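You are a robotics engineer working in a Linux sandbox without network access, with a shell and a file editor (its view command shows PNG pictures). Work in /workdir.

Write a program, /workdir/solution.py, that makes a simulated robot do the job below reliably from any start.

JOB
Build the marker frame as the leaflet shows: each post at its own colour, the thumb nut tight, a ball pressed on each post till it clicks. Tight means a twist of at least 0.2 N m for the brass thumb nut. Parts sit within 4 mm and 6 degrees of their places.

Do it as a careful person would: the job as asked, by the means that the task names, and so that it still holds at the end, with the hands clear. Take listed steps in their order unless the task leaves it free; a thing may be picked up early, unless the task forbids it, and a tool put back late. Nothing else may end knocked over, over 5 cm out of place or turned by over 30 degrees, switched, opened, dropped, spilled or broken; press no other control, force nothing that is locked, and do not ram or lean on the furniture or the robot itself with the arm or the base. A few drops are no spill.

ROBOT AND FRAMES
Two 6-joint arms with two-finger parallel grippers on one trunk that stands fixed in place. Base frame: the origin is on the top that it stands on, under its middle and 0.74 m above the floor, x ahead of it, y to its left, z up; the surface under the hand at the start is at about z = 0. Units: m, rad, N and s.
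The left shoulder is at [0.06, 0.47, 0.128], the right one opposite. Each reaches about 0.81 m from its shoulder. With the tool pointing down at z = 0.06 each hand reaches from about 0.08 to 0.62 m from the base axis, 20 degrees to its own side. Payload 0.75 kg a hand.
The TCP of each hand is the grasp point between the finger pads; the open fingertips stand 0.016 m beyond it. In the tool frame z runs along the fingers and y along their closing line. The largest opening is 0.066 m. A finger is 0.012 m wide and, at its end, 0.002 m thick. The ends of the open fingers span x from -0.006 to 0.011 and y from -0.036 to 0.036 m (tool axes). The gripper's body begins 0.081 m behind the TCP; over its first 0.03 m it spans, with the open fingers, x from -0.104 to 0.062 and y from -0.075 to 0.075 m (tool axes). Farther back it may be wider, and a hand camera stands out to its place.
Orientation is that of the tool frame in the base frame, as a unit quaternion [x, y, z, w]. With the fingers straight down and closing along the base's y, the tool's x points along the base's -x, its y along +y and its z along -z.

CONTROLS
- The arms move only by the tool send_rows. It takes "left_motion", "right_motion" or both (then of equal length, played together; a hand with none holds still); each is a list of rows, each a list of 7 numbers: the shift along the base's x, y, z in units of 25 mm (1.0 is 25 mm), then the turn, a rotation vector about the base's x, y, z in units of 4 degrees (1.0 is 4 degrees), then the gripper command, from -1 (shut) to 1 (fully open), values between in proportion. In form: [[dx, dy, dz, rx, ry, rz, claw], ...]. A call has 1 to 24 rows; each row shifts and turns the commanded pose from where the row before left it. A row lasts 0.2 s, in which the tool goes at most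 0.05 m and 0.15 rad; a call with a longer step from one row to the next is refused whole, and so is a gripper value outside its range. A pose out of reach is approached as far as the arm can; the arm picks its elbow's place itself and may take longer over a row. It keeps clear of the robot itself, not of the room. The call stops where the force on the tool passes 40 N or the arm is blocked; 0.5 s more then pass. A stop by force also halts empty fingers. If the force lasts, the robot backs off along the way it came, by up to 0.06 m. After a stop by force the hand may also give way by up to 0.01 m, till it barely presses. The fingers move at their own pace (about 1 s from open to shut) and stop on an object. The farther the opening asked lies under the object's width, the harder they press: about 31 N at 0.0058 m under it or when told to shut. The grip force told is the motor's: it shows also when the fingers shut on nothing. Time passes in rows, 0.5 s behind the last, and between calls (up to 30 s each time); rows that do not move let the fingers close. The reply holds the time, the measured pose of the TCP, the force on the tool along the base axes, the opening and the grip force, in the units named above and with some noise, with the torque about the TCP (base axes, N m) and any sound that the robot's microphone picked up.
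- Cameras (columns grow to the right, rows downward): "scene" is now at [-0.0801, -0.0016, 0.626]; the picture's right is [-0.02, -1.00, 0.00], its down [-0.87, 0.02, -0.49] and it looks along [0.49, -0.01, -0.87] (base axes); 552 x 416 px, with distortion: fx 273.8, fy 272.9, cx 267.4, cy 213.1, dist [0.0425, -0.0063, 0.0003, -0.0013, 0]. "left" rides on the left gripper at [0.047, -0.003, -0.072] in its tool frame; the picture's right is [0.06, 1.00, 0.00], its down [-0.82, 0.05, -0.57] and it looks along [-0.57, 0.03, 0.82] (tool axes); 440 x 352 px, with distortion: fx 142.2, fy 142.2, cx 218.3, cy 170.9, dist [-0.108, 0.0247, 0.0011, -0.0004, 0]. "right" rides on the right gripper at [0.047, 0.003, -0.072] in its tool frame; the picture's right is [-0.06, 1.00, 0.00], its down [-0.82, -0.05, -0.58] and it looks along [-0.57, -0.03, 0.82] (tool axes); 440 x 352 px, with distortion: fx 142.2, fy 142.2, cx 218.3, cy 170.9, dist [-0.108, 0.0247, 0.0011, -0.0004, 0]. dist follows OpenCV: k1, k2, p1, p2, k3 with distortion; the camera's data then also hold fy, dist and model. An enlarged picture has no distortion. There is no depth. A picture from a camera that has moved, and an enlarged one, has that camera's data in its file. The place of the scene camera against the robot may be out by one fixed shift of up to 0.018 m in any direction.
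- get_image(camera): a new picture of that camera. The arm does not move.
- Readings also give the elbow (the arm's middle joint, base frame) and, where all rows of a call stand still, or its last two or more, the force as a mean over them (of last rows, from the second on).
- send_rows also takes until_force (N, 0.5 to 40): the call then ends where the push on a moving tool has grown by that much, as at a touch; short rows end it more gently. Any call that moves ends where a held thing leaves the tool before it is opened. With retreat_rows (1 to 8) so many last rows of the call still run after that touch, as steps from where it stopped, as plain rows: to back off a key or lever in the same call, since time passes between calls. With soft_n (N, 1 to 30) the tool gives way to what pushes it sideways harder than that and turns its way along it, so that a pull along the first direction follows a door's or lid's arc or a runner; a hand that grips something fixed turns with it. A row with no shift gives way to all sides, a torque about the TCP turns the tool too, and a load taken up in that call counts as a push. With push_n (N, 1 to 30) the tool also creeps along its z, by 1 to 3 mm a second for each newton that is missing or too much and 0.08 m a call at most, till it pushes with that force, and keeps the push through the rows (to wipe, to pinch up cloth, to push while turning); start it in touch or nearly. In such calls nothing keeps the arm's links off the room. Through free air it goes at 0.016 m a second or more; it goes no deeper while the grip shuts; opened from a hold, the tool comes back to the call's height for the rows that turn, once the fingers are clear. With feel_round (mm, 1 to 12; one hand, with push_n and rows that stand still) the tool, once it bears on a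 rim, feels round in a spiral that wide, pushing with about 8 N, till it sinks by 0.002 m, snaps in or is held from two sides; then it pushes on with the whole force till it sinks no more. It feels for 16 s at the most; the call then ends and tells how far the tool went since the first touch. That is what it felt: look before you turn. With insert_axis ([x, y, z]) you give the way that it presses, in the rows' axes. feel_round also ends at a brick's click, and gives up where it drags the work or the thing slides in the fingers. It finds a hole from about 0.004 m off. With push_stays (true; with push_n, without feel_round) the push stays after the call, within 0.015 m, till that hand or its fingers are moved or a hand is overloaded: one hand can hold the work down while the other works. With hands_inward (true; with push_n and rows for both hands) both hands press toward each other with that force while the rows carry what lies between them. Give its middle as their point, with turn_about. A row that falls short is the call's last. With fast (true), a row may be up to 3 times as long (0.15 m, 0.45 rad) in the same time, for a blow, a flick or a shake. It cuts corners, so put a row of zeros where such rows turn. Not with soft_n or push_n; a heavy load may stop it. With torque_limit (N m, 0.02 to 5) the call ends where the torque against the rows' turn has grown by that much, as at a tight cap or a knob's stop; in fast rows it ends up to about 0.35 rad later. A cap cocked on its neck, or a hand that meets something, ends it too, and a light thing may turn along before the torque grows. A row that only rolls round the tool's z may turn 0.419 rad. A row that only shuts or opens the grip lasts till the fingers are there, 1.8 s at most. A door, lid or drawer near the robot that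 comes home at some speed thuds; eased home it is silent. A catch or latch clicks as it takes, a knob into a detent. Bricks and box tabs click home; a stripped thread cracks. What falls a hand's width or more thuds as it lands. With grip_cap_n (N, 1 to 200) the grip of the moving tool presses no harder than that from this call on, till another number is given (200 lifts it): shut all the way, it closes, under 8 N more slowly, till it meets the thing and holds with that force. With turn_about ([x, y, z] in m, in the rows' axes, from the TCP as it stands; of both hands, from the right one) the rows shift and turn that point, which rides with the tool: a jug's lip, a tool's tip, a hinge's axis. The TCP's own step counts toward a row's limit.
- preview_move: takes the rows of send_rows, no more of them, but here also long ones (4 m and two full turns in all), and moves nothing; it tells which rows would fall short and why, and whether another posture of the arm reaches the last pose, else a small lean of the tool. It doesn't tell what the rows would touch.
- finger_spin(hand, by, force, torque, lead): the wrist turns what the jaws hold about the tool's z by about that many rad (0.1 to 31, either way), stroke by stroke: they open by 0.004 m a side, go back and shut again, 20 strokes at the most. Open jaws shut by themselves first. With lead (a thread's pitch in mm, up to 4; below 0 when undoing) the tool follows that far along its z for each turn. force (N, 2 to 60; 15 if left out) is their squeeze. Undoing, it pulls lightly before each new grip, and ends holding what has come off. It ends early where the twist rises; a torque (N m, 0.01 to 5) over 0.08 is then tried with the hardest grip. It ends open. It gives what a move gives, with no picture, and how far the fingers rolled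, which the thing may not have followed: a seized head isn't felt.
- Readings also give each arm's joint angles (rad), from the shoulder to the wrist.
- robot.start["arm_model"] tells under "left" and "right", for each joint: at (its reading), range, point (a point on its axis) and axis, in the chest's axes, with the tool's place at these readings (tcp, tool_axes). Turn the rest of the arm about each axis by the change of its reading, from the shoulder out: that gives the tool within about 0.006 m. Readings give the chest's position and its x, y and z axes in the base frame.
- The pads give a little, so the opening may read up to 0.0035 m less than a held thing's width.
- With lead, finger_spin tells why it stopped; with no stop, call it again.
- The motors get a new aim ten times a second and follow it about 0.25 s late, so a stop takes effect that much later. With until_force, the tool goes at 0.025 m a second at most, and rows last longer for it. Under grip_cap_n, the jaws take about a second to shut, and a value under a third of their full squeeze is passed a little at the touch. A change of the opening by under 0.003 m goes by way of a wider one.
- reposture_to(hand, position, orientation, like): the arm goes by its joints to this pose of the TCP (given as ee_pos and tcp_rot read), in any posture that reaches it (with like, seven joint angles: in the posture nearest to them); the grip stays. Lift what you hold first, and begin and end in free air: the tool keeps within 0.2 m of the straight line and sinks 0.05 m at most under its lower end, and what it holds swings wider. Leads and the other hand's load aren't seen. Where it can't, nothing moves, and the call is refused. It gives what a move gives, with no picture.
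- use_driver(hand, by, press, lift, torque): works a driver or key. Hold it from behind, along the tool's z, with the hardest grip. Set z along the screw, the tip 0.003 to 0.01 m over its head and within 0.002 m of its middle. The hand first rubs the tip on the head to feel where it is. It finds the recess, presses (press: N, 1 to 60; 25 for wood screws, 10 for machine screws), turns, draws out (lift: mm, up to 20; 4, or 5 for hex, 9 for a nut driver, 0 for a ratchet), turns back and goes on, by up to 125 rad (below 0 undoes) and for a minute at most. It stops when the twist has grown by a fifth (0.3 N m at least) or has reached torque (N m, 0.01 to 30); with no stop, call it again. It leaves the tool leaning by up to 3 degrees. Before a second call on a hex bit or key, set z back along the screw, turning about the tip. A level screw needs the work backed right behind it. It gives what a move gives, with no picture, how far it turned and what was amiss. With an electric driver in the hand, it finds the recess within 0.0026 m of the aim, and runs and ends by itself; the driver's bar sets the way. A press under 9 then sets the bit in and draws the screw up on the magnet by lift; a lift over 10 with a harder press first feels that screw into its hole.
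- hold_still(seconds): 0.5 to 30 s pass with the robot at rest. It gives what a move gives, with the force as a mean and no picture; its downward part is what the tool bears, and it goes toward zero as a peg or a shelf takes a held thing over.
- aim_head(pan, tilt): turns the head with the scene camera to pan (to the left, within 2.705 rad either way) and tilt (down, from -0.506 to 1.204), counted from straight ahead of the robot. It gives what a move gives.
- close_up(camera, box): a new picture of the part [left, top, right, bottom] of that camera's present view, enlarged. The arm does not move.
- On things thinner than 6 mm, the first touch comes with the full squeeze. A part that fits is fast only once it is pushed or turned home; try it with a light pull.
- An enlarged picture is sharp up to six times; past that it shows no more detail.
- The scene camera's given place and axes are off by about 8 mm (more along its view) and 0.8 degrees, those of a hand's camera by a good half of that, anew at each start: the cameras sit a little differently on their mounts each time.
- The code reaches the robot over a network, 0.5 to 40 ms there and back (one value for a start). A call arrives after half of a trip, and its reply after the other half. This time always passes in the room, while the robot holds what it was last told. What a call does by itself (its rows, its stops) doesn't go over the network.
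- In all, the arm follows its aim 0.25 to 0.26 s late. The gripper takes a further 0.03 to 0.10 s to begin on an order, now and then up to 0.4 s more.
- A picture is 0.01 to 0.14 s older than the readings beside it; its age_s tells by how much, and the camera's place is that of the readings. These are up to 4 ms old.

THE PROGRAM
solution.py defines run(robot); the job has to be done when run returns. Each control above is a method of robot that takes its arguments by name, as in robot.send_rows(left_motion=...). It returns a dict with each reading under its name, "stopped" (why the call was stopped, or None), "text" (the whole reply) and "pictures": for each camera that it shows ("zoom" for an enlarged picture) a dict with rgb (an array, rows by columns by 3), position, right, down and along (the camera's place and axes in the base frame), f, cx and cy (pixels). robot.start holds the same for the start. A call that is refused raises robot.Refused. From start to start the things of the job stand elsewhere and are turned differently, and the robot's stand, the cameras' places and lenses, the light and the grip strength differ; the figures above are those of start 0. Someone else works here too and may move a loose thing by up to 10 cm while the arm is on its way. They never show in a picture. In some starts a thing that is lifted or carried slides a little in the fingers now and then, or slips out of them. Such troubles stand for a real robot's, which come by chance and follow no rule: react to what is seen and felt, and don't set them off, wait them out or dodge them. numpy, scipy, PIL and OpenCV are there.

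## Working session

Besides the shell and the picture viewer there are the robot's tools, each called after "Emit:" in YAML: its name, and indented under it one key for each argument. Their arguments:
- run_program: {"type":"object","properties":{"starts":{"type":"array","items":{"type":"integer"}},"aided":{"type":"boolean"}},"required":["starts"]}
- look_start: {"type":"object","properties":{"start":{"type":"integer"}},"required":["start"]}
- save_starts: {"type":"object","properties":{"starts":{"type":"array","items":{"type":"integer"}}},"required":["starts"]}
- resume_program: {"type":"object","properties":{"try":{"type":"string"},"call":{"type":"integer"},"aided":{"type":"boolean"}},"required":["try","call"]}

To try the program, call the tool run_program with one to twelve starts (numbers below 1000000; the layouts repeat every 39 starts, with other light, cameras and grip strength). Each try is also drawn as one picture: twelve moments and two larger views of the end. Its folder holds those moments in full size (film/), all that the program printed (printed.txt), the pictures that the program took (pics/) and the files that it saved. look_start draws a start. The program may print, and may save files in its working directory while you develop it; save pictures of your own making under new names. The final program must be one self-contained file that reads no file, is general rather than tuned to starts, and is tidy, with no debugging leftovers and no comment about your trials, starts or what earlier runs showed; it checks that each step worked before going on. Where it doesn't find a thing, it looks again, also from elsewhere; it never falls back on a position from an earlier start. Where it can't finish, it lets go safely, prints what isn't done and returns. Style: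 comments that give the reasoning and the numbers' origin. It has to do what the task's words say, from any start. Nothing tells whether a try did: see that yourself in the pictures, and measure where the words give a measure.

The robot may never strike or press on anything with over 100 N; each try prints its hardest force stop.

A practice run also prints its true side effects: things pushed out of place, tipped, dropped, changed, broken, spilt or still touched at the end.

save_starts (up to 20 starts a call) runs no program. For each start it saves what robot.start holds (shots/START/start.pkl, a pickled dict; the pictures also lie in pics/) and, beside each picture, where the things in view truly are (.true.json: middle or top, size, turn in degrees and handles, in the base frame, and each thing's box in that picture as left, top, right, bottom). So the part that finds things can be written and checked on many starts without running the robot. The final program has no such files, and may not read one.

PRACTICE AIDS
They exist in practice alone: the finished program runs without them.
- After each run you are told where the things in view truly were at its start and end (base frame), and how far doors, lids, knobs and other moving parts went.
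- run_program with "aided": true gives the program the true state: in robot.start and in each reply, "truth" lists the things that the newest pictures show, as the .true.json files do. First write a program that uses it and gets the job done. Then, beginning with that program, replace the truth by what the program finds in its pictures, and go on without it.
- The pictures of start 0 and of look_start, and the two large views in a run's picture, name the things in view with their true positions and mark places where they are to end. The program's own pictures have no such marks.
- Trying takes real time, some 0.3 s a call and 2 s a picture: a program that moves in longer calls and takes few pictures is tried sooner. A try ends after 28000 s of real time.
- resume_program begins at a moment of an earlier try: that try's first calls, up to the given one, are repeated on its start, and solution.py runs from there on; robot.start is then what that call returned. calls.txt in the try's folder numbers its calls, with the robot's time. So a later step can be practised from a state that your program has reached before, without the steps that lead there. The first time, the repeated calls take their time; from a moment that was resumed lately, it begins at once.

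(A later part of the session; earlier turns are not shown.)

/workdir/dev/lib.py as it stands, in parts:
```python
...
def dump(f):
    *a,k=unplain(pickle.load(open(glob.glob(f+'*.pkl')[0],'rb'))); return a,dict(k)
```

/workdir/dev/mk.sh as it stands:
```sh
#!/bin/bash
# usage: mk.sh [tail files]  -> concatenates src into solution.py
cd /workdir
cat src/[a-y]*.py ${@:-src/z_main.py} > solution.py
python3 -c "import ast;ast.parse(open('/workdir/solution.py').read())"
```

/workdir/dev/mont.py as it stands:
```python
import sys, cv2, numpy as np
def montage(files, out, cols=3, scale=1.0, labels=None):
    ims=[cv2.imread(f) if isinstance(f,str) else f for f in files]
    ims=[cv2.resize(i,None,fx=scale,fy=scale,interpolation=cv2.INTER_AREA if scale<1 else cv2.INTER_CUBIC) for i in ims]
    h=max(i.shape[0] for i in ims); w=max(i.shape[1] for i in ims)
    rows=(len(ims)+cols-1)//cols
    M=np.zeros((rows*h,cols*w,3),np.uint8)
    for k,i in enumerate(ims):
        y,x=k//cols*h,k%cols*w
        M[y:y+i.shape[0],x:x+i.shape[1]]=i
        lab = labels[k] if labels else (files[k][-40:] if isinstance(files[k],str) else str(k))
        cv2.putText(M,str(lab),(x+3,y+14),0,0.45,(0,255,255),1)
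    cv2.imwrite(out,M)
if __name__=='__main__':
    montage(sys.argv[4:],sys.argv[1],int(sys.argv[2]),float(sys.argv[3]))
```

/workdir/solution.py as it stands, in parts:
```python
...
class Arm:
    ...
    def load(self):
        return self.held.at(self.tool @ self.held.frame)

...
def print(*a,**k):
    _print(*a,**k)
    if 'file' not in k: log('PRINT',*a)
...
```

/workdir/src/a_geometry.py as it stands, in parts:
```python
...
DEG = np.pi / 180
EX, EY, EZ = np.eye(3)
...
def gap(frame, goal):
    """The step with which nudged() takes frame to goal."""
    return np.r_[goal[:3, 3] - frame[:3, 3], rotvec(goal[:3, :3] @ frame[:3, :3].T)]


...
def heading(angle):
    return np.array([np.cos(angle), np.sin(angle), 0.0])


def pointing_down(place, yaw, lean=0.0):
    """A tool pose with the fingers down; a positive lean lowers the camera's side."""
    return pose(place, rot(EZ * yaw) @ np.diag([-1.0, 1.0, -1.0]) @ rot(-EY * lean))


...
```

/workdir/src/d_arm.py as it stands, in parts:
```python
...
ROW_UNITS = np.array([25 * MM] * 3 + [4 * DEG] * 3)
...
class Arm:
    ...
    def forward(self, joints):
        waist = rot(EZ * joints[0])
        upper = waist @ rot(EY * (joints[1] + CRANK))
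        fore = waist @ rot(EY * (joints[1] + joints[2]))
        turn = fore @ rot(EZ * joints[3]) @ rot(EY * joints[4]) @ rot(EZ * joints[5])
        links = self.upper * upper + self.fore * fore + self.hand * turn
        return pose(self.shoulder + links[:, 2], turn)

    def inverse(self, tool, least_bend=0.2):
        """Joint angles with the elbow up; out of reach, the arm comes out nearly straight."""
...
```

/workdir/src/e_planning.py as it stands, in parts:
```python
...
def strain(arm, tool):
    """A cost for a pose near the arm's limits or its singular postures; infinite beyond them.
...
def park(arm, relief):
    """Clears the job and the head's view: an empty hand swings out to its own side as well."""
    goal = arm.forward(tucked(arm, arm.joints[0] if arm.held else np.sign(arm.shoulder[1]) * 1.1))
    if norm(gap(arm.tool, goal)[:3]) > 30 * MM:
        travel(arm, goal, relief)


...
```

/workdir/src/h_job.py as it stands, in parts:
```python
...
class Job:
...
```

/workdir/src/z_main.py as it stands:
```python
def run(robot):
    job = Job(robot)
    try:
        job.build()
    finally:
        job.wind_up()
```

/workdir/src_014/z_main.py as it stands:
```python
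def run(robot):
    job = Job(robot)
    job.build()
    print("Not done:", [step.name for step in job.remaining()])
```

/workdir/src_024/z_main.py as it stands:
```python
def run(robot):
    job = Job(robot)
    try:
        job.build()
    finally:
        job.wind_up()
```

```bash
cd /workdir && grep -v "^ *[0-9]* #[0-9]*  *cal\|sight_plate" runs/028_start81/log.txt | cut -c1-330 | head -50; echo ------; grep -v "^ *[0-9]* #[0-9]*  *cal\|sight_plate" runs/028_start82/log.txt | cut -c1-330 | head -50
```

```text
  18 #26  survey plate[325  74   0] t0 tray[ 288 -160    0] t0 rack[140 290   0] t0 bar[117  83  -1] t0 red[180 358   4] t0 red[187 268   4] t0 blue[ 94 305   4] t0 blue[183 313   4] t0 level[ 49 329  -1] t1 nut[ 226 -305    0] t1 yellow[ 97 260   4] t0 yellow[ 89 349   4] t1 ball[  42 -146   17] t0 ball[ 73 -75  17] t0 ball[ 11
  18 #26  o001
  62 #49  find_mount fingers[ 0  0 -3] t0 sup 1.00 n 106 [ 0.4  0.1 -0.7  0.   0.   0.4] o006
 104 #75  find_mount fingers[ 10  -4 -10] t0 sup 1.00 n 124 [ 0.1  0.3 -0.6 -0.3 -0.2  0.2] o011
 104 #87  left [-1.1  0.3 -0.3  2.5  0.9 -1.8] [ 0.2 -0.9  3.1 -0.2  0.  -0.4] [ 98.5 100.3 101.5]
 104 #87  right [-0.   0.3 -0.  -0.1  1.1  4.3] [-10.4   4.4   9.5   0.4   0.2  -0. ] [ 89.1 101.  112.7]
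 104 #99  survey plate[338  67   0] t0 tray[ 301 -167    0] t0 rack[153 282   0] t0 bar[130  76  -1] t0 red[193 351   4] t0 red[200 261   4] t0 blue[107 298   4] t0 blue[196 306   4] t0 level[ 62 322  -1] t1 nut[ 239 -312    0] t1 yellow[103 344   4] t1 yellow[110 253   4] t0 ball[  56 -153   17] t0 ball[ 87 -82  17] t0 ball[ 12
 104 #99  o012
 104 #99  PLAN bubble level left cost 8.3 level[ 62 322  -1] t1 lean -11 
 122 #102  {} F [-1.1, -0.7, 3.9] T [0.18, -0.02, 0.07] w 0.038 ["left hand out of reach, approached as far as the arm can: row 5 (row 5: the arm would meet the robot's body; short by 0.014 m and 0.0 rad)"]
 122 #102  PRINT Setback: the left arm was stopped: row 5 (row 5: the arm would meet the robot's body; short by 0.014 m and 0.0 rad)
 135 #118  survey plate[338  67   0] t0 tray[ 301 -167    0] t0 rack[153 282   0] t0 bar[130  76  -1] t0 red[193 351   4] t0 red[200 261   4] t0 blue[107 298   4] t0 blue[196 306   4] t0 level[ 62 322  -1] t1 nut[ 239 -312    0] t1 yellow[103 344   4] t1 yellow[110 253   4] t0 ball[  56 -153   17] t0 ball[ 87 -82  17] t0 ball[ 1
 135 #118  o013
 135 #118  PLAN bubble level left cost 10.0 level[ 62 322  -1] t1 lean 11 
 152 #121  {} F [-1.0, -0.4, 3.7] T [0.2, -0.02, 0.02] w 0.038 ["left hand out of reach, approached as far as the arm can: row 15 (row 15: the arm would meet the robot's body; short by 0.01 m and 0.0 rad)"]
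 152 #121  PRINT Setback: the left arm was stopped: row 15 (row 15: the arm would meet the robot's body; short by 0.01 m and 0.0 rad)
 167 #137  survey plate[338  67   0] t0 tray[ 301 -167    0] t0 rack[153 282   0] t0 bar[130  76  -1] t0 red[193 351   4] t0 red[200 261   4] t0 blue[107 298   4] t0 blue[196 306   4] t0 level[ 62 322  -1] t1 nut[ 239 -312    0] t1 yellow[103 344   4] t1 yellow[110 253   4] t0 ball[  56 -153   17] t0 ball[ 87 -82  17] t0 ball[ 1
 167 #137  o014
 167 #137  PLAN bubble level left cost 12.3 level[ 62 322  -1] t1 lean -11 
 182 #140  {} F [0.1, -1.0, 4.3] T [0.21, -0.03, 0.04] w 0.038 ["left hand out of reach, approached as far as the arm can: row 5 (row 5: the arm would meet the robot's body; short by 0.016 m and 0.0 rad)"]
 182 #140  PRINT Setback: the left arm was stopped: row 5 (row 5: the arm would meet the robot's body; short by 0.016 m and 0.0 rad)
 195 #156  survey plate[338  67   0] t0 tray[ 301 -167    0] t0 rack[153 282   0] t0 bar[130  76  -1] t0 red[193 351   4] t0 red[200 261   4] t0 blue[107 298   4] t0 blue[196 306   4] t0 level[ 62 322  -1] t1 nut[ 239 -312    0] t1 yellow[103 344   4] t1 yellow[110 253   4] t0 ball[  56 -153   17] t0 ball[ 87 -82  17] t0 ball[ 1
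 195 #156  o015
 218 #167  PLAN bubble level left cost 20.1 level[ 73 311  30] t89 lean -89 via level[146 -65  12] t90
 233 #172  take level[ 55 332  28] t93 sup 0.29 n 35 [ -18.    21.5   -1.7   -7.1    1.2 -118.5] o016
 233 #172  PRINT Setback: the level is not where it was seen
 243 #187  survey plate[338  67   0] t0 tray[ 301 -167    0] t0 rack[153 282   0] t0 bar[130  76  -1] t0 red[193 351   4] t0 red[200 261   4] t0 blue[107 298   4] t0 blue[196 306   4] t0 nut[ 239 -312    0] t1 yellow[103 344   4] t1 yellow[110 253   4] t0 ball[  56 -153   17] t0 ball[ 87 -82  17] t0 ball[ 129 -165   17] t0 ball[
 243 #187  o017
 243 #187  PLAN bubble level left cost 14.0 level[ 62 322  -1] t1 lean 11 
 260 #190  {} F [-0.5, -0.7, 4.2] T [0.16, -0.07, 0.06] w 0.038 ["left hand out of reach, approached as far as the arm can: row 15 (row 15: the arm would meet the robot's body; short by 0.01 m and 0.0 rad)"]
 260 #190  PRINT Setback: the left arm was stopped: row 15 (row 15: the arm would meet the robot's body; short by 0.01 m and 0.0 rad)
 275 #206  survey plate[338  67   0] t0 tray[ 301 -167    0] t0 rack[153 282   0] t0 bar[130  76  -1] t0 red[193 351   4] t0 red[200 261   4] t0 blue[107 298   4] t0 blue[196 306   4] t0 nut[ 239 -312    0] t1 yellow[103 344   4] t1 yellow[110 253   4] t0 ball[  56 -153   17] t0 ball[ 87 -82  17] t0 ball[ 129 -165   17] t0 ball[
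 275 #206  o018
 275 #206  PLAN bubble level left cost 16.3 level[ 62 322  -1] t1 lean -11 
 290 #209  {} F [0.4, -0.6, 4.6] T [0.2, 0.01, 0.06] w 0.038 ["left hand out of reach, approached as far as the arm can: row 5 (row 5: the arm would meet the robot's body; short by 0.011 m and 0.0 rad)"]
 290 #209  PRINT Setback: the left arm was stopped: row 5 (row 5: the arm would meet the robot's body; short by 0.011 m and 0.0 rad)
 303 #225  survey plate[338  67   0] t0 tray[ 301 -167    0] t0 rack[153 283   0] t0 bar[130  76  -1] t0 red[193 351   4] t0 red[200 261   4] t0 blue[107 298   4] t0 blue[196 306   4] t0 nut[ 239 -312    0] t1 yellow[103 344   4] t1 yellow[110 253   4] t0 ball[  56 -153   17] t0 ball[ 87 -82  17] t0 ball[ 129 -165   17] t0 ball[
 303 #225  o019
 326 #236  PLAN bubble level left cost 18.0 level[ 63 322  -1] t0 lean 0 
 340 #239  {} F [1.1, -0.7, 2.4] T [0.2, 0.06, 0.01] w 0.038 ["left hand out of reach, approached as far as the arm can: row 7 (row 7: the arm would meet the robot's body; short by 0.013 m and 0.0 rad)"]
 340 #239  PRINT Setback: the left arm was stopped: row 7 (row 7: the arm would meet the robot's body; short by 0.013 m and 0.0 rad)
 353 #254  survey plate[338  67   0] t0 tray[ 301 -167    0] t0 rack[153 282   0] t0 bar[130  76  -1] t0 red[193 351   4] t0 red[200 261   4] t0 blue[107 298   4] t0 blue[196 306   4] t0 nut[ 239 -312    0] t1 yellow[103 344   4] t1 yellow[110 253   4] t0 ball[  56 -153   17] t0 ball[ 87 -82  17] t0 ball[ 129 -165   17] t0 ball[
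 353 #254  o020
 353 #254  PLAN bubble level left cost 20.4 level[ 63 322  -1] t0 lean -12 
 368 #257  {} F [-0.5, 0.1, 2.8] T [0.17, -0.02, 0.02] w 0.038 ["left hand out of reach, approached as far as the arm can: row 5 (row 5: the arm would meet the robot's body; short by 0.015 m and 0.0 rad)"]
 368 #257  PRINT Setback: the left arm was stopped: row 5 (row 5: the arm would meet the robot's body; short by 0.015 m and 0.0 rad)
 381 #273  survey plate[338  67   0] t0 tray[ 301 -167    0] t0 rack[153 282   0] t0 bar[130  76  -1] t0 red[193 351   4] t0 red[200 261   4] t0 blue[107 298   4] t0 blue[196 306   4] t0 nut[ 239 -312    0] t1 yellow[103 344   4] t1 yellow[110 253   4] t0 ball[  56 -153   17] t0 ball[ 87 -82  17] t0 ball[ 129 -165   17] t0 ball[
 381 #273  o021
 381 #273  PLAN bubble level left cost 22.0 level[ 63 322  -1] t0 lean 0 
 397 #276  {} F [-0.4, 0.9, 3.4] T [0.18, -0.02, -0.02] w 0.038 ["left hand out of reach, approached as far as the arm can: row 7 (row 7: the arm would meet the robot's body; short by 0.014 m and 0.0 rad)"]
------
  17 #29  survey plate[389  41   0] t0 rack[290 302   0] t0 tray[ 352 -207    0] t0 bar[ 424 -237    6] t0 red[305 379   4] t0 red[342 297   4] t0 blue[325 338   4] t1 blue[241 301   4] t1 level[164 339  -1] t0 nut[ 165 -319    0] t1 yellow[224 343   4] t0 yellow[256 258   4] t1 ball[  81 -190   17] t0 ball[ 354 -229   27] t1 ba
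  17 #29  o001
  63 #53  find_mount fingers[ 5  1 -4] t0 sup 1.00 n 113 [ 0.4  0.1 -0.8 -0.1  0.1  0.2] o006
 106 #80  find_mount fingers[-3 -6 -2] t0 sup 1.00 n 106 [ 0.2 -0.1  0.  -0.  -0.1 -0.3] o011
 106 #90  left [-0.1  0.1 -0.4 -2.8 -3.5 -0.2] [-4.8 -0.6  3.5  0.4 -0.  -0.2] [ 97.   99.4 103.8]
 106 #90  right [ 0.   0.2 -0.1 -3.6  0.5 -3.5] [ 2.3  6.2  1.9 -0.1  0.4  0.1] [ 95.7  99.7 104.9]
 106 #100  survey plate[384  34   0] t0 rack[289 297   0] t0 tray[ 342 -213    0] t0 bar[ 413 -244    7] t0 red[306 373   4] t0 red[342 291   4] t0 blue[325 333   4] t1 blue[241 297   4] t1 level[164 336  -1] t1 nut[ 153 -322    0] t1 yellow[223 338   4] t2 yellow[255 253   4] t1 ball[  71 -192   17] t0 ball[ 340 -185   27] t1 b
 106 #100  o012
 106 #100  PLAN bubble level left cost 3.9 level[164 336  -1] t1 lean 12 
 127 #106  take level[178 346  18] t180 sup 0.00 n 0 [  13.9    9.9   18.5  127.1 -126.5   -0. ] o013
 127 #106  PRINT Setback: the level is not where it was seen
 140 #120  survey plate[384  34   0] t0 rack[289 297   0] t0 tray[ 342 -213    0] t0 bar[ 413 -244    7] t0 red[306 373   4] t0 red[342 291   4] t0 blue[325 333   4] t1 blue[241 297   4] t1 nut[ 153 -322    0] t1 yellow[223 338   4] t2 yellow[255 253   4] t1 ball[  71 -192   17] t0 ball[ 340 -185   27] t1 ball[ 344 -235   27] t1
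 140 #120  o014
 140 #120  PLAN bubble level left cost 4.7 level[186 409  -1] t1 lean -11 
 150 #122  {} F [-0.6, -0.7, 2.7] T [0.06, 0.16, 0.0] w 0.0381 ["left hand out of reach, approached as far as the arm can: row 6 (row 6: the arm would meet the robot's body; short by 0.005 m and 0.0 rad)"]
 150 #122  PRINT Setback: the left arm was stopped: row 6 (row 6: the arm would meet the robot's body; short by 0.005 m and 0.0 rad)
 158 #135  survey plate[384  34   0] t0 rack[289 297   0] t0 tray[ 342 -213    0] t0 bar[ 413 -244    7] t0 red[306 373   4] t0 red[342 291   4] t0 blue[325 333   4] t1 blue[241 297   4] t1 nut[ 153 -322    0] t1 yellow[223 338   4] t2 yellow[255 253   4] t1 ball[  71 -192   17] t0 ball[ 340 -185   27] t1 ball[ 344 -235   27] t1
 158 #135  o015
 158 #135  PLAN bubble level left cost 6.0 level[186 409  -1] t1 lean -12 
 168 #137  {} F [0.0, 0.7, 3.8] T [0.11, 0.13, 0.03] w 0.0381 ["left hand out of reach, approached as far as the arm can: row 5 (row 5: the arm would meet the robot's body; short by 0.005 m and 0.0 rad)"]
 168 #137  PRINT Setback: the left arm was stopped: row 5 (row 5: the arm would meet the robot's body; short by 0.005 m and 0.0 rad)
 175 #150  survey plate[384  34   0] t0 rack[289 297   0] t0 tray[ 342 -213    0] t0 bar[ 413 -244    7] t0 red[306 373   4] t0 red[342 291   4] t0 blue[325 333   4] t1 blue[241 297   4] t1 nut[ 153 -322    0] t1 yellow[223 338   4] t2 yellow[255 253   4] t1 ball[  71 -192   17] t0 ball[ 340 -185   27] t1 ball[ 344 -235   27] t1
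 175 #150  o016
 201 #164  PRINT Setback: no level is to be found
 201 #174  survey plate[384  34   0] t0 rack[289 297   0] t0 tray[ 342 -213    0] t0 bar[ 413 -244    7] t0 red[306 373   4] t0 red[342 291   4] t0 blue[325 333   4] t1 blue[241 297   4] t1 nut[ 153 -322    0] t1 yellow[223 338   4] t2 yellow[255 253   4] t1 ball[  71 -192   17] t0 ball[ 340 -185   27] t1 ball[ 344 -235   27] t1
 201 #174  o017
 201 #174  PLAN bubble level left cost 7.1 level[186 409  -1] t1 lean 11 
 216 #177  {} F [0.7, -0.1, 2.8] T [0.08, 0.17, 0.05] w 0.0381 ["left hand out of reach, approached as far as the arm can: row 4 (row 4: the arm would meet the robot's body; short by 0.007 m and 0.0 rad)"]
 216 #177  PRINT Setback: the left arm was stopped: row 4 (row 4: the arm would meet the robot's body; short by 0.007 m and 0.0 rad)
 229 #191  survey plate[384  34   0] t0 rack[289 297   0] t0 tray[ 342 -213    0] t0 bar[ 413 -244    7] t0 red[306 373   4] t0 red[342 291   4] t0 blue[325 333   4] t1 blue[241 297   4] t1 nut[ 153 -322    0] t1 yellow[223 338   4] t2 yellow[255 253   4] t1 ball[  71 -192   17] t0 ball[ 340 -185   27] t1 ball[ 344 -235   27] t1
 229 #191  o018
 229 #191  PLAN bubble level left cost 8.2 level[186 409  -1] t1 lean 22 
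 243 #193  {} F [0.8, -1.1, 2.1] T [0.06, 0.16, -0.05] w 0.0381 ["left hand out of reach, approached as far as the arm can: row 24 (row 24: the arm would meet the robot's body; short by 0.006 m and 0.0 rad)"]
 243 #193  PRINT Setback: the left arm was stopped: row 24 (row 24: the arm would meet the robot's body; short by 0.006 m and 0.0 rad)
 254 #206  survey plate[384  34   0] t0 rack[289 297   0] t0 tray[ 342 -213    0] t0 bar[ 413 -244    7] t0 red[306 373   4] t0 red[342 291   4] t0 blue[325 333   4] t1 blue[241 297   4] t1 nut[ 153 -322    0] t1 yellow[223 338   4] t2 yellow[255 253   4] t1 ball[  71 -192   17] t0 ball[ 340 -185   27] t1 ball[ 344 -235   27] t1
 254 #206  o019
 280 #220  PRINT Setback: no level is to be found
 280 #230  survey plate[384  34   0] t0 rack[289 297   0] t0 tray[ 342 -213    0] t0 bar[ 413 -244    7] t0 red[306 373   4] t0 red[342 291   4] t0 blue[325 333   4] t1 blue[241 297   4] t1 nut[ 153 -322    0] t1 yellow[223 338   4] t2 yellow[255 253   4] t1 ball[  71 -192   17] t0 ball[ 340 -185   27] t1 ball[ 344 -235   27] t1
 280 #230  o020
 280 #230  PLAN bubble level left cost 10.0 level[186 409  -1] t1 lean -11 
 292 #232  {} F [-0.8, -0.2, 3.4] T [0.05, 0.15, 0.04] w 0.0381 ["left hand out of reach, approached as far as the arm can: row 13 (row 13: the arm would meet the robot's body; short by 0.006 m and 0.0 rad)"]
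 292 #232  PRINT Setback: the left arm was stopped: row 13 (row 13: the arm would meet the robot's body; short by 0.006 m and 0.0 rad)
 301 #245  survey plate[384  34   0] t0 rack[289 297   0] t0 tray[ 342 -213    0] t0 bar[ 413 -244    7] t0 red[306 373   4] t0 red[342 291   4] t0 blue[325 333   4] t1 blue[241 297   4] t1 nut[ 153 -322    0] t1 yellow[223 338   4] t2 yellow[255 253   4] t1 ball[  71 -192   17] t0 ball[ 340 -185   27] t1 ball[ 344 -235   27] t1
 301 #245  o021
 301 #245  PLAN bubble level left cost 11.7 level[186 409  -1] t1 lean -11 
 311 #247  {} F [1.1, -0.5, 2.7] T [0.07, 0.15, 0.04] w 0.0381 ["left hand out of reach, approached as far as the arm can: row 6 (row 6: the arm would meet the robot's body; short by 0.006 m and 0.0 rad)"]
 311 #247  PRINT Setback: the left arm was stopped: row 6 (row 6: the arm would meet the robot's body; short by 0.006 m and 0.0 rad)
 319 #250  PRINT Not done: bubble level; red post at (-75, 48) mm on the plate; blue post at (0, 48) mm on the plate; yellow post at (75, -48) mm on the plate; blue post at (-75, -48) mm on the plate; ball on the red post at (-75, 48) mm on the plate; ball on the blue post at (0, 48) mm on the plate; ball on the yellow post at (
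```

```bash
cd /workdir && for s in 97 79 83 84 85 86 88 89 91 93; do echo == $s; grep "PRINT\|out of reach" runs/028_start$s/log.txt | cut -c1-250; done; ls runs/028_start81 | head -50
```

```text
== 97
 844 #700  {} F [0.3, 0.9, 4.0] T [-0.21, 0.05, 0.02] w 0.0403 ["right hand out of reach, approached as far as the arm can: row 1 (row 1: the arm would meet the robot's body; short by 0.01 m and 0.017 rad)"]
 844 #700  PRINT Setback: the right arm was stopped: row 1 (row 1: the arm would meet the robot's body; short by 0.01 m and 0.017 rad)
1378 #1149  PRINT The marker frame is built.
== 79
 411 #349  PRINT Setback: the ball lies otherwise than it seemed from afar
1099 #930  PRINT Setback: the ball is not where it was seen
1124 #946  PRINT Setback: the ball lies otherwise than it seemed from afar
1176 #973  PRINT Setback: the ball lies otherwise than it seemed from afar
1238 #1024  PRINT The marker frame is built.
== 83
1112 #940  PRINT Setback: the ball lies otherwise than it seemed from afar
1194 #1005  PRINT The marker frame is built.
== 84
1126 #964  PRINT The marker frame is built.
== 85
 176 #156  PRINT Setback: the level does not sit right
1199 #1123  PRINT The marker frame is built.
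== 86
 644 #624  {} F [-2.2, -3.2, -1.3] T [0.26, -0.04, -0.02] w 0.0234 ['right hand out of reach, approached as far as the arm can: row 5 (row 5: the arm is stretched; short by 0.003 m and 0.105 rad)']
 644 #624  PRINT Setback: the right arm was stopped: row 5 (row 5: the arm is stretched; short by 0.003 m and 0.105 rad)
1123 #1078  PRINT The marker frame is built.
== 88
1232 #1260  PRINT The marker frame is built.
== 89
1131 #999  PRINT The marker frame is built.
== 91
1167 #1043  PRINT The marker frame is built.
== 93
1170 #978  PRINT The marker frame is built.
calls.txt
film
film.png
log.txt
o001_survey.jpg
o002_sight_plate.jpg
o003_sight_plate.jpg
o004_sight_plate.jpg
o005_sight_plate.jpg
o006_find_mount.jpg
o007_sight_plate.jpg
o008_sight_plate.jpg
o009_sight_plate.jpg
o010_sight_plate.jpg
o011_find_mount.jpg
o012_survey.jpg
o013_survey.jpg
o014_survey.jpg
o015_survey.jpg
o016_take.jpg
o016_take.pkl
o017_survey.jpg
o018_survey.jpg
o019_survey.jpg
o020_survey.jpg
o021_survey.jpg
pics
printed.txt
s0099.pkl
s0118.pkl
s0137.pkl
s0156.pkl
s0187.pkl
s0206.pkl
s0225.pkl
s0254.pkl
s0273.pkl
solution.py
```

```bash
cd /workdir && grep -n -B8 -A12 "meet the robot" runs/028_start97/log.txt | cut -c1-250 | head -50; echo; grep -n -B12 -A12 "stretched" runs/028_start86/log.txt | cut -c1-250 | head -50
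```

```text
236- 818 #680  sight_seat plate[188  18   0] t0 sup 0.86 n 363 [-0.1 -0.2 -0.2 -0.1  0.1 -0. ] o107
237- 818 #680  measure_skew bar[188  18  84] t0 sup 0.71 n 157 [-0.1  0.2 -0.2 -0.1 -0.1  0.1] o108
238- 818 #680  skew 0.1
239- 818 #680  confirm bar[187  18  85] t1 sup 0.71 n 78 [-0.2  0.2  0.4 -0.6 -0.6 -0. ] o109
240- 830 #695  survey plate[187  18   0] t0 tray[ 230 -229    0] t0 rack[247 290   0] t0 red[300 280   4] t1 nut[  85 -323    0] t1 yellow[183 333   4] t1 ball[  95 -248   17] t0 ball[ 125 -182   12] t148 ball[ 415 -607   12] t72
241- 830 #695  o110
242- 830 #695  PLAN thumb nut right cost 5.5 nut[  85 -323    0] t1 lean -1 
243- 843 #699  take nut[  84 -322    0] t1 sup 0.95 n 102 [-1.4  1.3 -0.2 -0.4 -0.7  0. ] o111
244: 844 #700  {} F [0.3, 0.9, 4.0] T [-0.21, 0.05, 0.02] w 0.0403 ["right hand out of reach, approached as far as the arm can: row 1 (row 1: the arm would meet the robot's body; short by 0.01 m and 0.017 rad)"]
245: 844 #700  PRINT Setback: the right arm was stopped: row 1 (row 1: the arm would meet the robot's body; short by 0.01 m and 0.017 rad)
246- 854 #715  survey plate[187  18   0] t0 tray[ 230 -229    0] t0 rack[246 290   0] t0 red[300 280   4] t1 yellow[183 333   4] t1 ball[  95 -248   17] t0 ball[ 125 -182   12] t148 ball[ 415 -607   12] t72 nut[  84 -322    0] t1
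247- 854 #715  o112
248- 854 #715  PLAN thumb nut right cost 6.6 nut[  84 -322    0] t1 lean 0 
249- 868 #720  take nut[  84 -322   -1] t1 sup 0.91 n 85 [ 0.1 -0.2 -0.2 -0.3 -0.3  0. ] o113
250- 871 #723  take nut[  84 -322   -1] t1 sup 0.89 n 191 [ 0.1  0.2 -0.1  0.1  0.5 -0. ] o114
251- 871 #723  same sup 0.91 n 110
252- 875 #728  same sup 0.80 n 101
253- 875 #728  check_hold nut[  84 -325   26] t1 sup 0.83 n 105 [ 0.2  0.2 -0.1  0.3  0.2 -0. ] o115
254- 875 #728  held w 24.8 32.0 [ 0.4 -0.1  0.1 -0.3 -0.3  0. ]
255- 885 #735  same sup 0.88 n 105
256- 885 #735  check_hold nut[184  16 157] t2 sup 0.86 n 101 [ 0.1 -0.1 -0.1  0.1 -0.1  0. ] o116
257- 885 #735  sight_seat plate[188  18   0] t0 sup 0.79 n 724 [ 0.4 -0.   0.2  0.2 -0.1 -0.1] o117

202- 593 #583  {'push_n': 8} F [1.7, 7.3, 10.0] T [-0.13, -0.07, -0.03] w 0.0225 ['heard: snap']
203- 595 #584  {'push_n': 1} F [0.8, 5.4, 6.7] T [-0.24, 0.04, 0.01] w 0.0225 []
204- 595 #584  home True [-0.1  1.3  0.3  0.5 -0.1  0. ]
205- 609 #604  survey plate[277  22   0] t0 tray[ 276 -227    0] t0 rack[235 276   0] t0 bar[433 -38  -3] t1 red[286 335   4] t1 nut[ 265 -423    0] t2 yellow[196 343   4] t1 ball[ 210 -272   27] t0 ball[ 275 -248   27] t1 ball[ 440 -609   18] t0
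206- 609 #604  o094
207- 609 #604  PLAN cross bar right cost 8.0 bar[433 -38  -3] t1 lean -12 
208- 629 #612  take bar[430 -40  -3] t1 sup 0.75 n 92 [-3.7 -2.   0.6 -0.3  0.2 -0.1] o095
209- 633 #617  take bar[430 -40  -2] t1 sup 0.76 n 191 [ 0.   0.2  0.3  0.1 -0.1  0. ] o096
210- 633 #617  same sup 0.79 n 100
211- 637 #622  same sup 0.80 n 104
212- 637 #622  check_hold bar[430 -39  19] t0 sup 0.80 n 105 [ 0.1 -0.1  0.5 -0.1 -0.2 -0.1] o097
213- 637 #622  held w 23.4 30.8 [ 0.1  0.1  0.3 -0.2  0.   0. ]
214: 644 #624  {} F [-2.2, -3.2, -1.3] T [0.26, -0.04, -0.02] w 0.0234 ['right hand out of reach, approached as far as the arm can: row 5 (row 5: the arm is stretched; short by 0.003 m and 0.105 rad)']
215: 644 #624  PRINT Setback: the right arm was stopped: row 5 (row 5: the arm is stretched; short by 0.003 m and 0.105 rad)
216- 649 #641  survey plate[277  22   0] t0 tray[ 276 -227    0] t0 rack[235 276   0] t0 red[286 335   4] t1 nut[ 265 -423    0] t2 yellow[196 343   4] t1 ball[ 210 -272   27] t0 ball[ 275 -248   27] t1
217- 649 #641  o098
218- 657 #646  same sup 0.77 n 103
219- 657 #646  check_hold bar[277  22 147] t1 sup 0.77 n 101 [ 0.2  0.1  0.  -0.4 -0.7  0.1] o099
220- 657 #646  sight_seat plate[276  22   0] t0 sup 0.94 n 280 [-0.7 -0.4 -0.2  0.4  0.2  0.1] o100
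221- 661 #652  same sup 0.73 n 98
222- 661 #652  check_hold bar[277  22 117] t0 sup 0.72 n 95 [ 0.1  0.1  0.1 -0.6 -0.5 -0. ] o101
223- 661 #652  sight_seat plate[276  22   0] t0 sup 0.90 n 275 [ 0.   0.1 -0.1  0.  -0.  -0. ] o102
224- 663 #654  mouth [-0.4 -1.2 23.5  0.1  0.3 -0.1] 2.0
225- 666 #655  {'push_n': 8} F [3.3, 8.0, 3.1] T [-0.12, 0.05, -0.04] w 0.0234 []
226- 668 #656  {'push_n': 1} F [1.0, 6.4, 2.4] T [-0.14, 0.09, -0.05] w 0.0234 []
227- 668 #656  home True [-0.8  1.1  0.4  0.7 -0.1  0.1]
```

```bash
cd /workdir && cat dev/lib.py; cat dev/p6.py; python3 - <<'E'
import pickle
s=pickle.load(open('shots/3/start.pkl','rb'))
print(s['arm_model']['left'])
E
grep -rl preview_move dev runs/*/solution.py | head
```

```text
import glob,pickle,sys,time
for _f in sorted(glob.glob('/workdir/src/[a-y]*.py')): exec(compile(open(_f).read(),_f,'exec'))
np.set_printoptions(precision=2,suppress=True,linewidth=200)
from mont import montage
def draw(view,things,others=(),scale=2,im=None):
    if im is None: im=cv2.resize(np.uint8(np.clip(view.rgb[:,:,::-1],0,255)),None,fx=scale,fy=scale,interpolation=cv2.INTER_CUBIC)
    for t in things:
        o=Outline(view,t,[x for x in [*things,*others] if x is not t])
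        if not len(o.points): continue
        o.search(4); off,w=o.match(np.zeros(len(o.points)),1.0)
        for p,a,b in zip(o.pixels,off,w):
            cv2.circle(im,tuple(np.int32(np.round(((p+.5)*scale-.5)*16))),int(max(16,scale*7)),(0,255,0) if b>.08 and abs(a)<1.2 else (255,0,255),-1,cv2.LINE_AA,4)
    return im
def refine(groups,build,P,free,doubt=doubts(5,5,5,5),iters=5,sig=1.0,others=None,reach=4,verbose=True):
    """groups: list of [views, frame]; joint refinement of size parameters."""
    P=dict(P)
    for it in range(iters):
        H=np.eye(len(free))/sig**2; b=np.zeros(len(free)); ss=[];sup=[]
        S0=build(P); Sd=[build({**P,k:P[k]+1e-4}) for k in free]
        for g in groups:
            for v in g[0]:
                if not hasattr(v,'m0'): v.m0=v.middle.copy()
                v.middle=v.m0+[P.get('ox',0),P.get('oy',0)]
            oth=g[2] if len(g)>2 else ()
            f=Fit(g[0],Thing('x',S0,g[1]),doubt,oth); g[1]=f.thing.frame; sup.append(f.support)
            A=[];B=[];r=[];W=[]
            for v in g[0]:
                o=Outline(v,Thing('x',S0,g[1]),oth); od=[Outline(v,Thing('x',S,g[1]),oth) for S in Sd]
                if not len(o.points) or any(len(d.points)!=len(o.points) for d in od): continue
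                o.search(reach); off,w=o.match(np.zeros(len(o.points)),reach/2.5 if it<2 else .8)
                J=np.array([np.sum((d.pixels-o.pixels)*o.normals,1)/1e-4 for d in od]).T
                for i,k in enumerate(('ox','oy')):
                    if k in free: J[:,free.index(k)]=o.normals[:,i]
                A.append(o.slopes(g[1][:3,3])*doubt);B.append(J);r.append(off);W.append(w)
            if not A: continue
            A,B,r,W=np.vstack(A),np.vstack(B),np.concatenate(r),np.concatenate(W)
            Ai=np.linalg.inv((A.T*W)@A+np.eye(6)); C=(B.T*W)@A
            H+=(B.T*W)@B-C@Ai@C.T; b+=(B.T*W)@r-C@Ai@((A.T*W)@r); ss.append(np.sqrt((W*r*r).sum()/W.sum()))
        for k,d in zip(free,np.linalg.solve(H,b)): P[k]+=d
    print('rms %.3f support %.2f min %.2f'%(np.mean(ss),np.mean(sup),np.min(sup)),' '.join('%s=%.2f(%.2f)'%(k,P[k],s*.4) for k,s in zip(free,np.sqrt(np.diag(np.linalg.inv(H))))))
    return P

import json
def loadpic(f):
    p=json.load(open(f[:-4]+'.json')); p['rgb']=cv2.imread(f)[:,:,::-1].copy(); return p
def truth(s):
    T=json.load(open(glob.glob(f'/workdir/shots/{s%39}/pics/*scene*.true.json')[0])); return T if isinstance(T,list) else T['things']
U=doubts(1,1,1,1)
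NAMES={'bubble level':'level','long red post':'red','marker ball':'ball','brass thumb nut':'nut','cross bar':'bar','medium blue post':'blue','short yellow post':'yellow','marker plate':'plate'}
MID={'level':9,'red':46,'blue':36,'yellow':26,'ball':-2.5,'nut':7,'bar':15,'plate':55}
def mid(t): return apply(t.frame,MID[t.kind]*MM*EZ+(t.kind=='bar')*.0187*EX)
def brief(t): return '%s%s t%.0f'%(t.kind,np.int32(np.round(t.place*1000)),tilt(t.frame)/DEG)
class Fake:
    def __init__(s,S): s.start={**S['start'],'pictures':{k:{**p,'rgb':np.zeros((352,440,3) if k in('left','right') else (416,552,3),np.uint8)} for k,p in S['cam'].items()}}
def restore(f):
    S=pickle.load(open(f,'rb')); r=Fake(S); j=Job.__new__(Job); j.arms=[Arm(r,s) for s in('left','right')]
    for a,d in zip(j.arms,S['arms']): d.pop('limits'); vars(a).update(d); a.held=a.held and part(*a.held)
    j.steps=leaflet(); t=j.table=Table(robot_body([a.shoulder for a in j.arms])); t.plate=S['plate']; t.built=[j.steps[i] for i in S['built']]
    t.loose=[part(*x) for x in S['loose']]; t.boards=[Thing(k,[Prism('wood',c[:4]/MM,c[4:]/MM)],F) for k,c,F in S['boards']]; t.clutter=np.float32(S['clutter']/500); j.failed=[]; j.tight=S['tight']; t.skew=S.get('skew',0); j.bar,j.nut=j.steps[9:11]
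    return j
def pano(d):
    F,m=pickle.load(open(d+'/pano.pkl','rb')); rgb=cv2.imread(d+'/pano.png')[:,:,::-1]
    v=View(dict(rgb=rgb[:9,:9],f=SHARP,cx=m[0]+.5,cy=m[1]+.5,right=F[:3,0],down=F[:3,1],along=F[:3,2],position=F[:3,3])); v.rgb=np.float32(rgb); v.size=np.array(rgb.shape[1::-1]); return v
def score(s,T):
    tr=[t for t in truth(s) if t['name'] in NAMES]; p=tr[0]; M=pose([*p['centre'][:2],0],rot(EZ*p['yaw']*DEG))@inv(T.plate); left=list(T.loose); out=[]; worst=0
    for t in tr[1:]:
        k=NAMES[t['name']]; c=[x for x in left if x.kind==k and norm(apply(M,mid(x))-t['centre'])<.009]
        if not c: out.append('MISS %s%s'%(k,t['centre'])); continue
        left.remove(c[0]); worst=max(worst,norm(apply(M,mid(c[0]))-t['centre']))
        if abs(tilt(c[0].frame)/DEG-t['tilt'])>5: out.append('TILT %s true %d'%(brief(c[0]),t['tilt']))
    return 'worst %.1f '%(worst*1000)+'; '.join(out+['EXTRA '+brief(x) for x in left])
def crop(im):
    m=np.argwhere(im.any(2)); return im[m[:,0].min():m[:,0].max()]
def unplain(x):
    if isinstance(x,list): return [unplain(y) for y in x]
    if isinstance(x,dict) and '__' in x:
        o=object.__new__(globals()[x['__']]); vars(o).update({k:(np.float32(cv2.imdecode(v,1)) if k=='rgb' else unplain(v)) for k,v in x.items() if k!='__'}); return o
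    return x
def dump(f):
    *a,k=unplain(pickle.load(open(glob.glob(f+'*.pkl')[0],'rb'))); return a,dict(k)
from lib import *
import multiprocessing as mp
cv2.setNumThreads(1)
def one(s):
    j=restore('/workdir/runs/024_start41/s0090.pkl'); T=j.table; T.boards=[]; T.clutter*=0; T.loose=[]
    for a in j.arms: a.limits=Arm(a.robot,a.side).limits
    for t in truth(s):
        k=NAMES.get(t['name'])
        if k=='plate': T.plate=pose([*t['centre'][:2],0],rot(EZ*t['yaw']*DEG))
        elif k:
            g=part(k,pose(turn=rot(EZ*t['yaw']*DEG)@rot(EY*t['tilt']*DEG*(k!='bar')))); T.loose.append(g.at(shifted(g.frame,t['centre']-mid(g))))
    out=[]; t0=time.time()
    for step in j.steps:
        for k in range(5):
            try: m=j.plan(step)
            except Exception as e: out.append('FAIL '+step.kind+repr(e)[:40]); break
            if m.cost>4: out.append('%s%s%.0f/%.0f%s'%(step.kind[:3],m.arm.side[0].upper(),m.cost,np.arctan2(-m.held.axis[0],-m.held.axis[2])/DEG,'>' if m.rest is not None else ''))
            T.loose.remove(m.thing)
            if m.rest is None: break
            T.loose.append(settled(m.thing.at(m.rest)))
        T.built.append(step)
    return '%d %.0fs '%(s,time.time()-t0)+' '.join(out)
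with mp.Pool(2) as p:
    for r in p.imap(one,list(map(int,sys.argv[1:])) or range(39)): print(r)
{'at': [0.87528, 0.11676, 0.0, 1.30411, 0.00122, 1.7366, 0.8704], 'range': [[-3.05433, 3.05433], [-1.81514, 1.22173], [0.0, 0.0], [0.03491, 3.10669], [-3.05433, 3.05433], [-1.8326, 2.19911], [-3.05433, 3.05433]], 'point': [[0.06, 0.47, -0.048], [0.06, 0.47, 0.0], [0.06, 0.47, 0.0], [0.1203, 0.3977, 0.291], [0.247, 0.2459, 0.3209], [0.3104, 0.17, 0.3358], [0.3092, 0.1712, 0.2311]], 'axis': [[0.0, 0.0, -1.0], [0.7677, 0.6408, 0.0], [0.0, 0.0, 0.0], [0.7677, 0.6408, 0.0], [-0.6336, 0.7591, -0.1492], [0.7678, 0.6406, -0.0012], [0.0113, -0.0115, 0.9999]], 'slides': [False, False, False, False, False, False, False], 'tcp': [0.3082, 0.1723, 0.1361], 'tool_axes': [[-0.9999, 0.0042, 0.0105], [0.0044, 0.9999, 0.0115], [-0.0105, 0.0115, -0.9999]]}
runs/004_start0/solution.py
runs/026_start39/solution.py
```

```bash
cd /workdir && grep -n -B3 -A6 preview_move runs/026_start39/solution.py | tail -40; cat runs/026_start39/printed.txt | cut -c1-900 | head -20; grep -n -A4 preview runs/004_start0/printed.txt | cut -c1-600 | head
```

```text
10-    show(robot.send_rows(right_motion=[row(1.9*d)]*6))
11-    show(robot.send_rows(right_motion=[row(0*d)]*2))
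12-    show(robot.send_rows(right_motion=[row(-d)]*2))
13:    r=robot.preview_move(right_motion=[row(1.9*d)]*6)
14-    print({k:v for k,v in r.items() if k!='pictures'})
15:    r=robot.preview_move(right_motion=[row(-d)]*2)
16-    print({k:v for k,v in r.items() if k!='pictures'})
735.9 [0.3114, 0.0318, 0.1338] [1.077, 1.019, 0.0, 0.22, 0.089, 1.948, -0.873] None ['right hand out of reach, approached as far as the arm can: row 3 (row 3: the arm is stretched; short by 0.002 m and 0.07 rad)']
736.6 [0.3104, 0.0295, 0.1381] [1.077, 0.99, 0.0, 0.264, 0.087, 1.937, -0.869] None ['right hand out of reach, approached as far as the arm can: row 1 (row 1: the arm is stretched; short by 0.017 m and 0.0 rad)']
737.6 [0.2868, -0.0134, 0.1378] [1.077, 0.602, 0.0, 0.984, 0.084, 1.602, -0.899] None []
738.8 [0.31, 0.0297, 0.1433] [1.077, 0.974, 0.0, 0.276, 0.087, 1.93, -0.869] None ['right hand out of reach, approached as far as the arm can: row 2 (row 2: the arm is stretched; short by 0.043 m and 0.0 rad)']
739.7 [0.3106, 0.0305, 0.1452] [1.079, 0.974, 0.0, 0.269, 0.087, 1.93, -0.869] None []
740.8 [0.2873, -0.0115, 0.1369] [1.077, 0.611, 0.0, 0.972, 0.086, 1.606, -0.897] None []
{'stopped': None, 'text': 'right hand would fall short: row 2, 3, 4, 5, 6 (row 2: the arm is stretched; short by 0.045 m and 0.0 rad; no clear posture reaches the last pose from here)', 'right hand would fall short': 'row 2, 3, 4, 5, 6 (row 2: the arm is stretched; short by 0.045 m and 0.0 rad; no clear posture reaches the last pose from here)'}
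{'stopped': None, 'text': 'every row is in reach', 'every row is in reach': ''}
```

View /workdir/runs/028_start81/film.png

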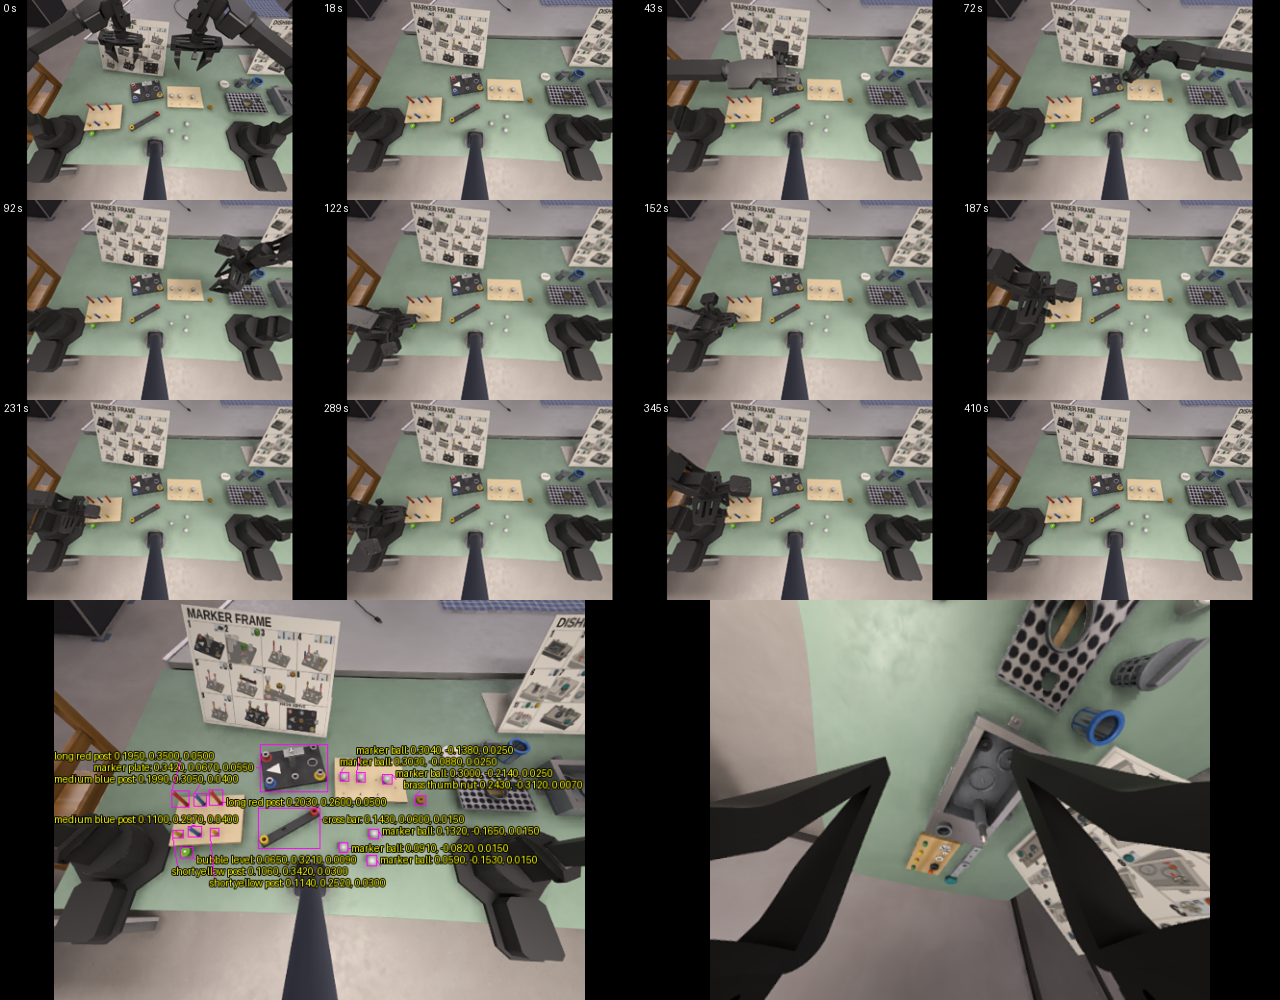

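```bash
cd /workdir && cp -r src src_028 && cat > dev/tail_probe.py <<'E'
import pickle,time
def run(robot):
    job=Job(robot); job.park()
    rng=np.random.default_rng(int(robot.start['left_ee_pos'][0]*1e4)+int(robot.start['right_ee_pos'][0]*1e4)*7)
    out=[]; t0=time.time()
    for n in range(600):
        arm=job.arms[n%2]; sg=np.sign(arm.shoulder[1])
        waist=sg*rng.uniform(-2.0,0.5); z=rng.choice([rng.uniform(0.015,0.06),rng.uniform(0.06,0.22)]); yaw=rng.uniform(-2.9,2.9); lean=rng.uniform(-50,50)*DEG
        tools=[pointing_down(arm.shoulder*[1,1,0]+r*heading(waist)+z*EZ,waist+yaw,lean) for r in np.arange(0.30,0.05,-0.0125)]
        j0=arm.inverse(tools[0])
        if strain(arm,tools[0])==np.inf: continue
        pre=[arm.forward(j) for j in np.linspace(arm.aim,j0,4)[:-1]]
        path=pre+tools
        jaw=rng.choice([-0.3,0.2,1.0])
        rows=[[*map(float,gap(a,b)/ROW_UNITS),float(jaw)] for a,b in zip(path,path[1:])]
        try: r=robot.preview_move(**{arm.side+'_motion':rows})['text']
        except robot.Refused as e: r='REFUSED '+str(e)
        out.append((arm.side,waist,z,yaw,lean,jaw,np.array(path[1:]),r))
        if len(out)<6: print(arm.side,waist,z,yaw,lean,r,time.time()-t0)
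        if time.time()-t0>500: break
    pickle.dump(out,open('probe.pkl','wb')); print(len(out),time.time()-t0)
E
dev/mk.sh dev/tail_probe.py
```

```text
(no output)
```

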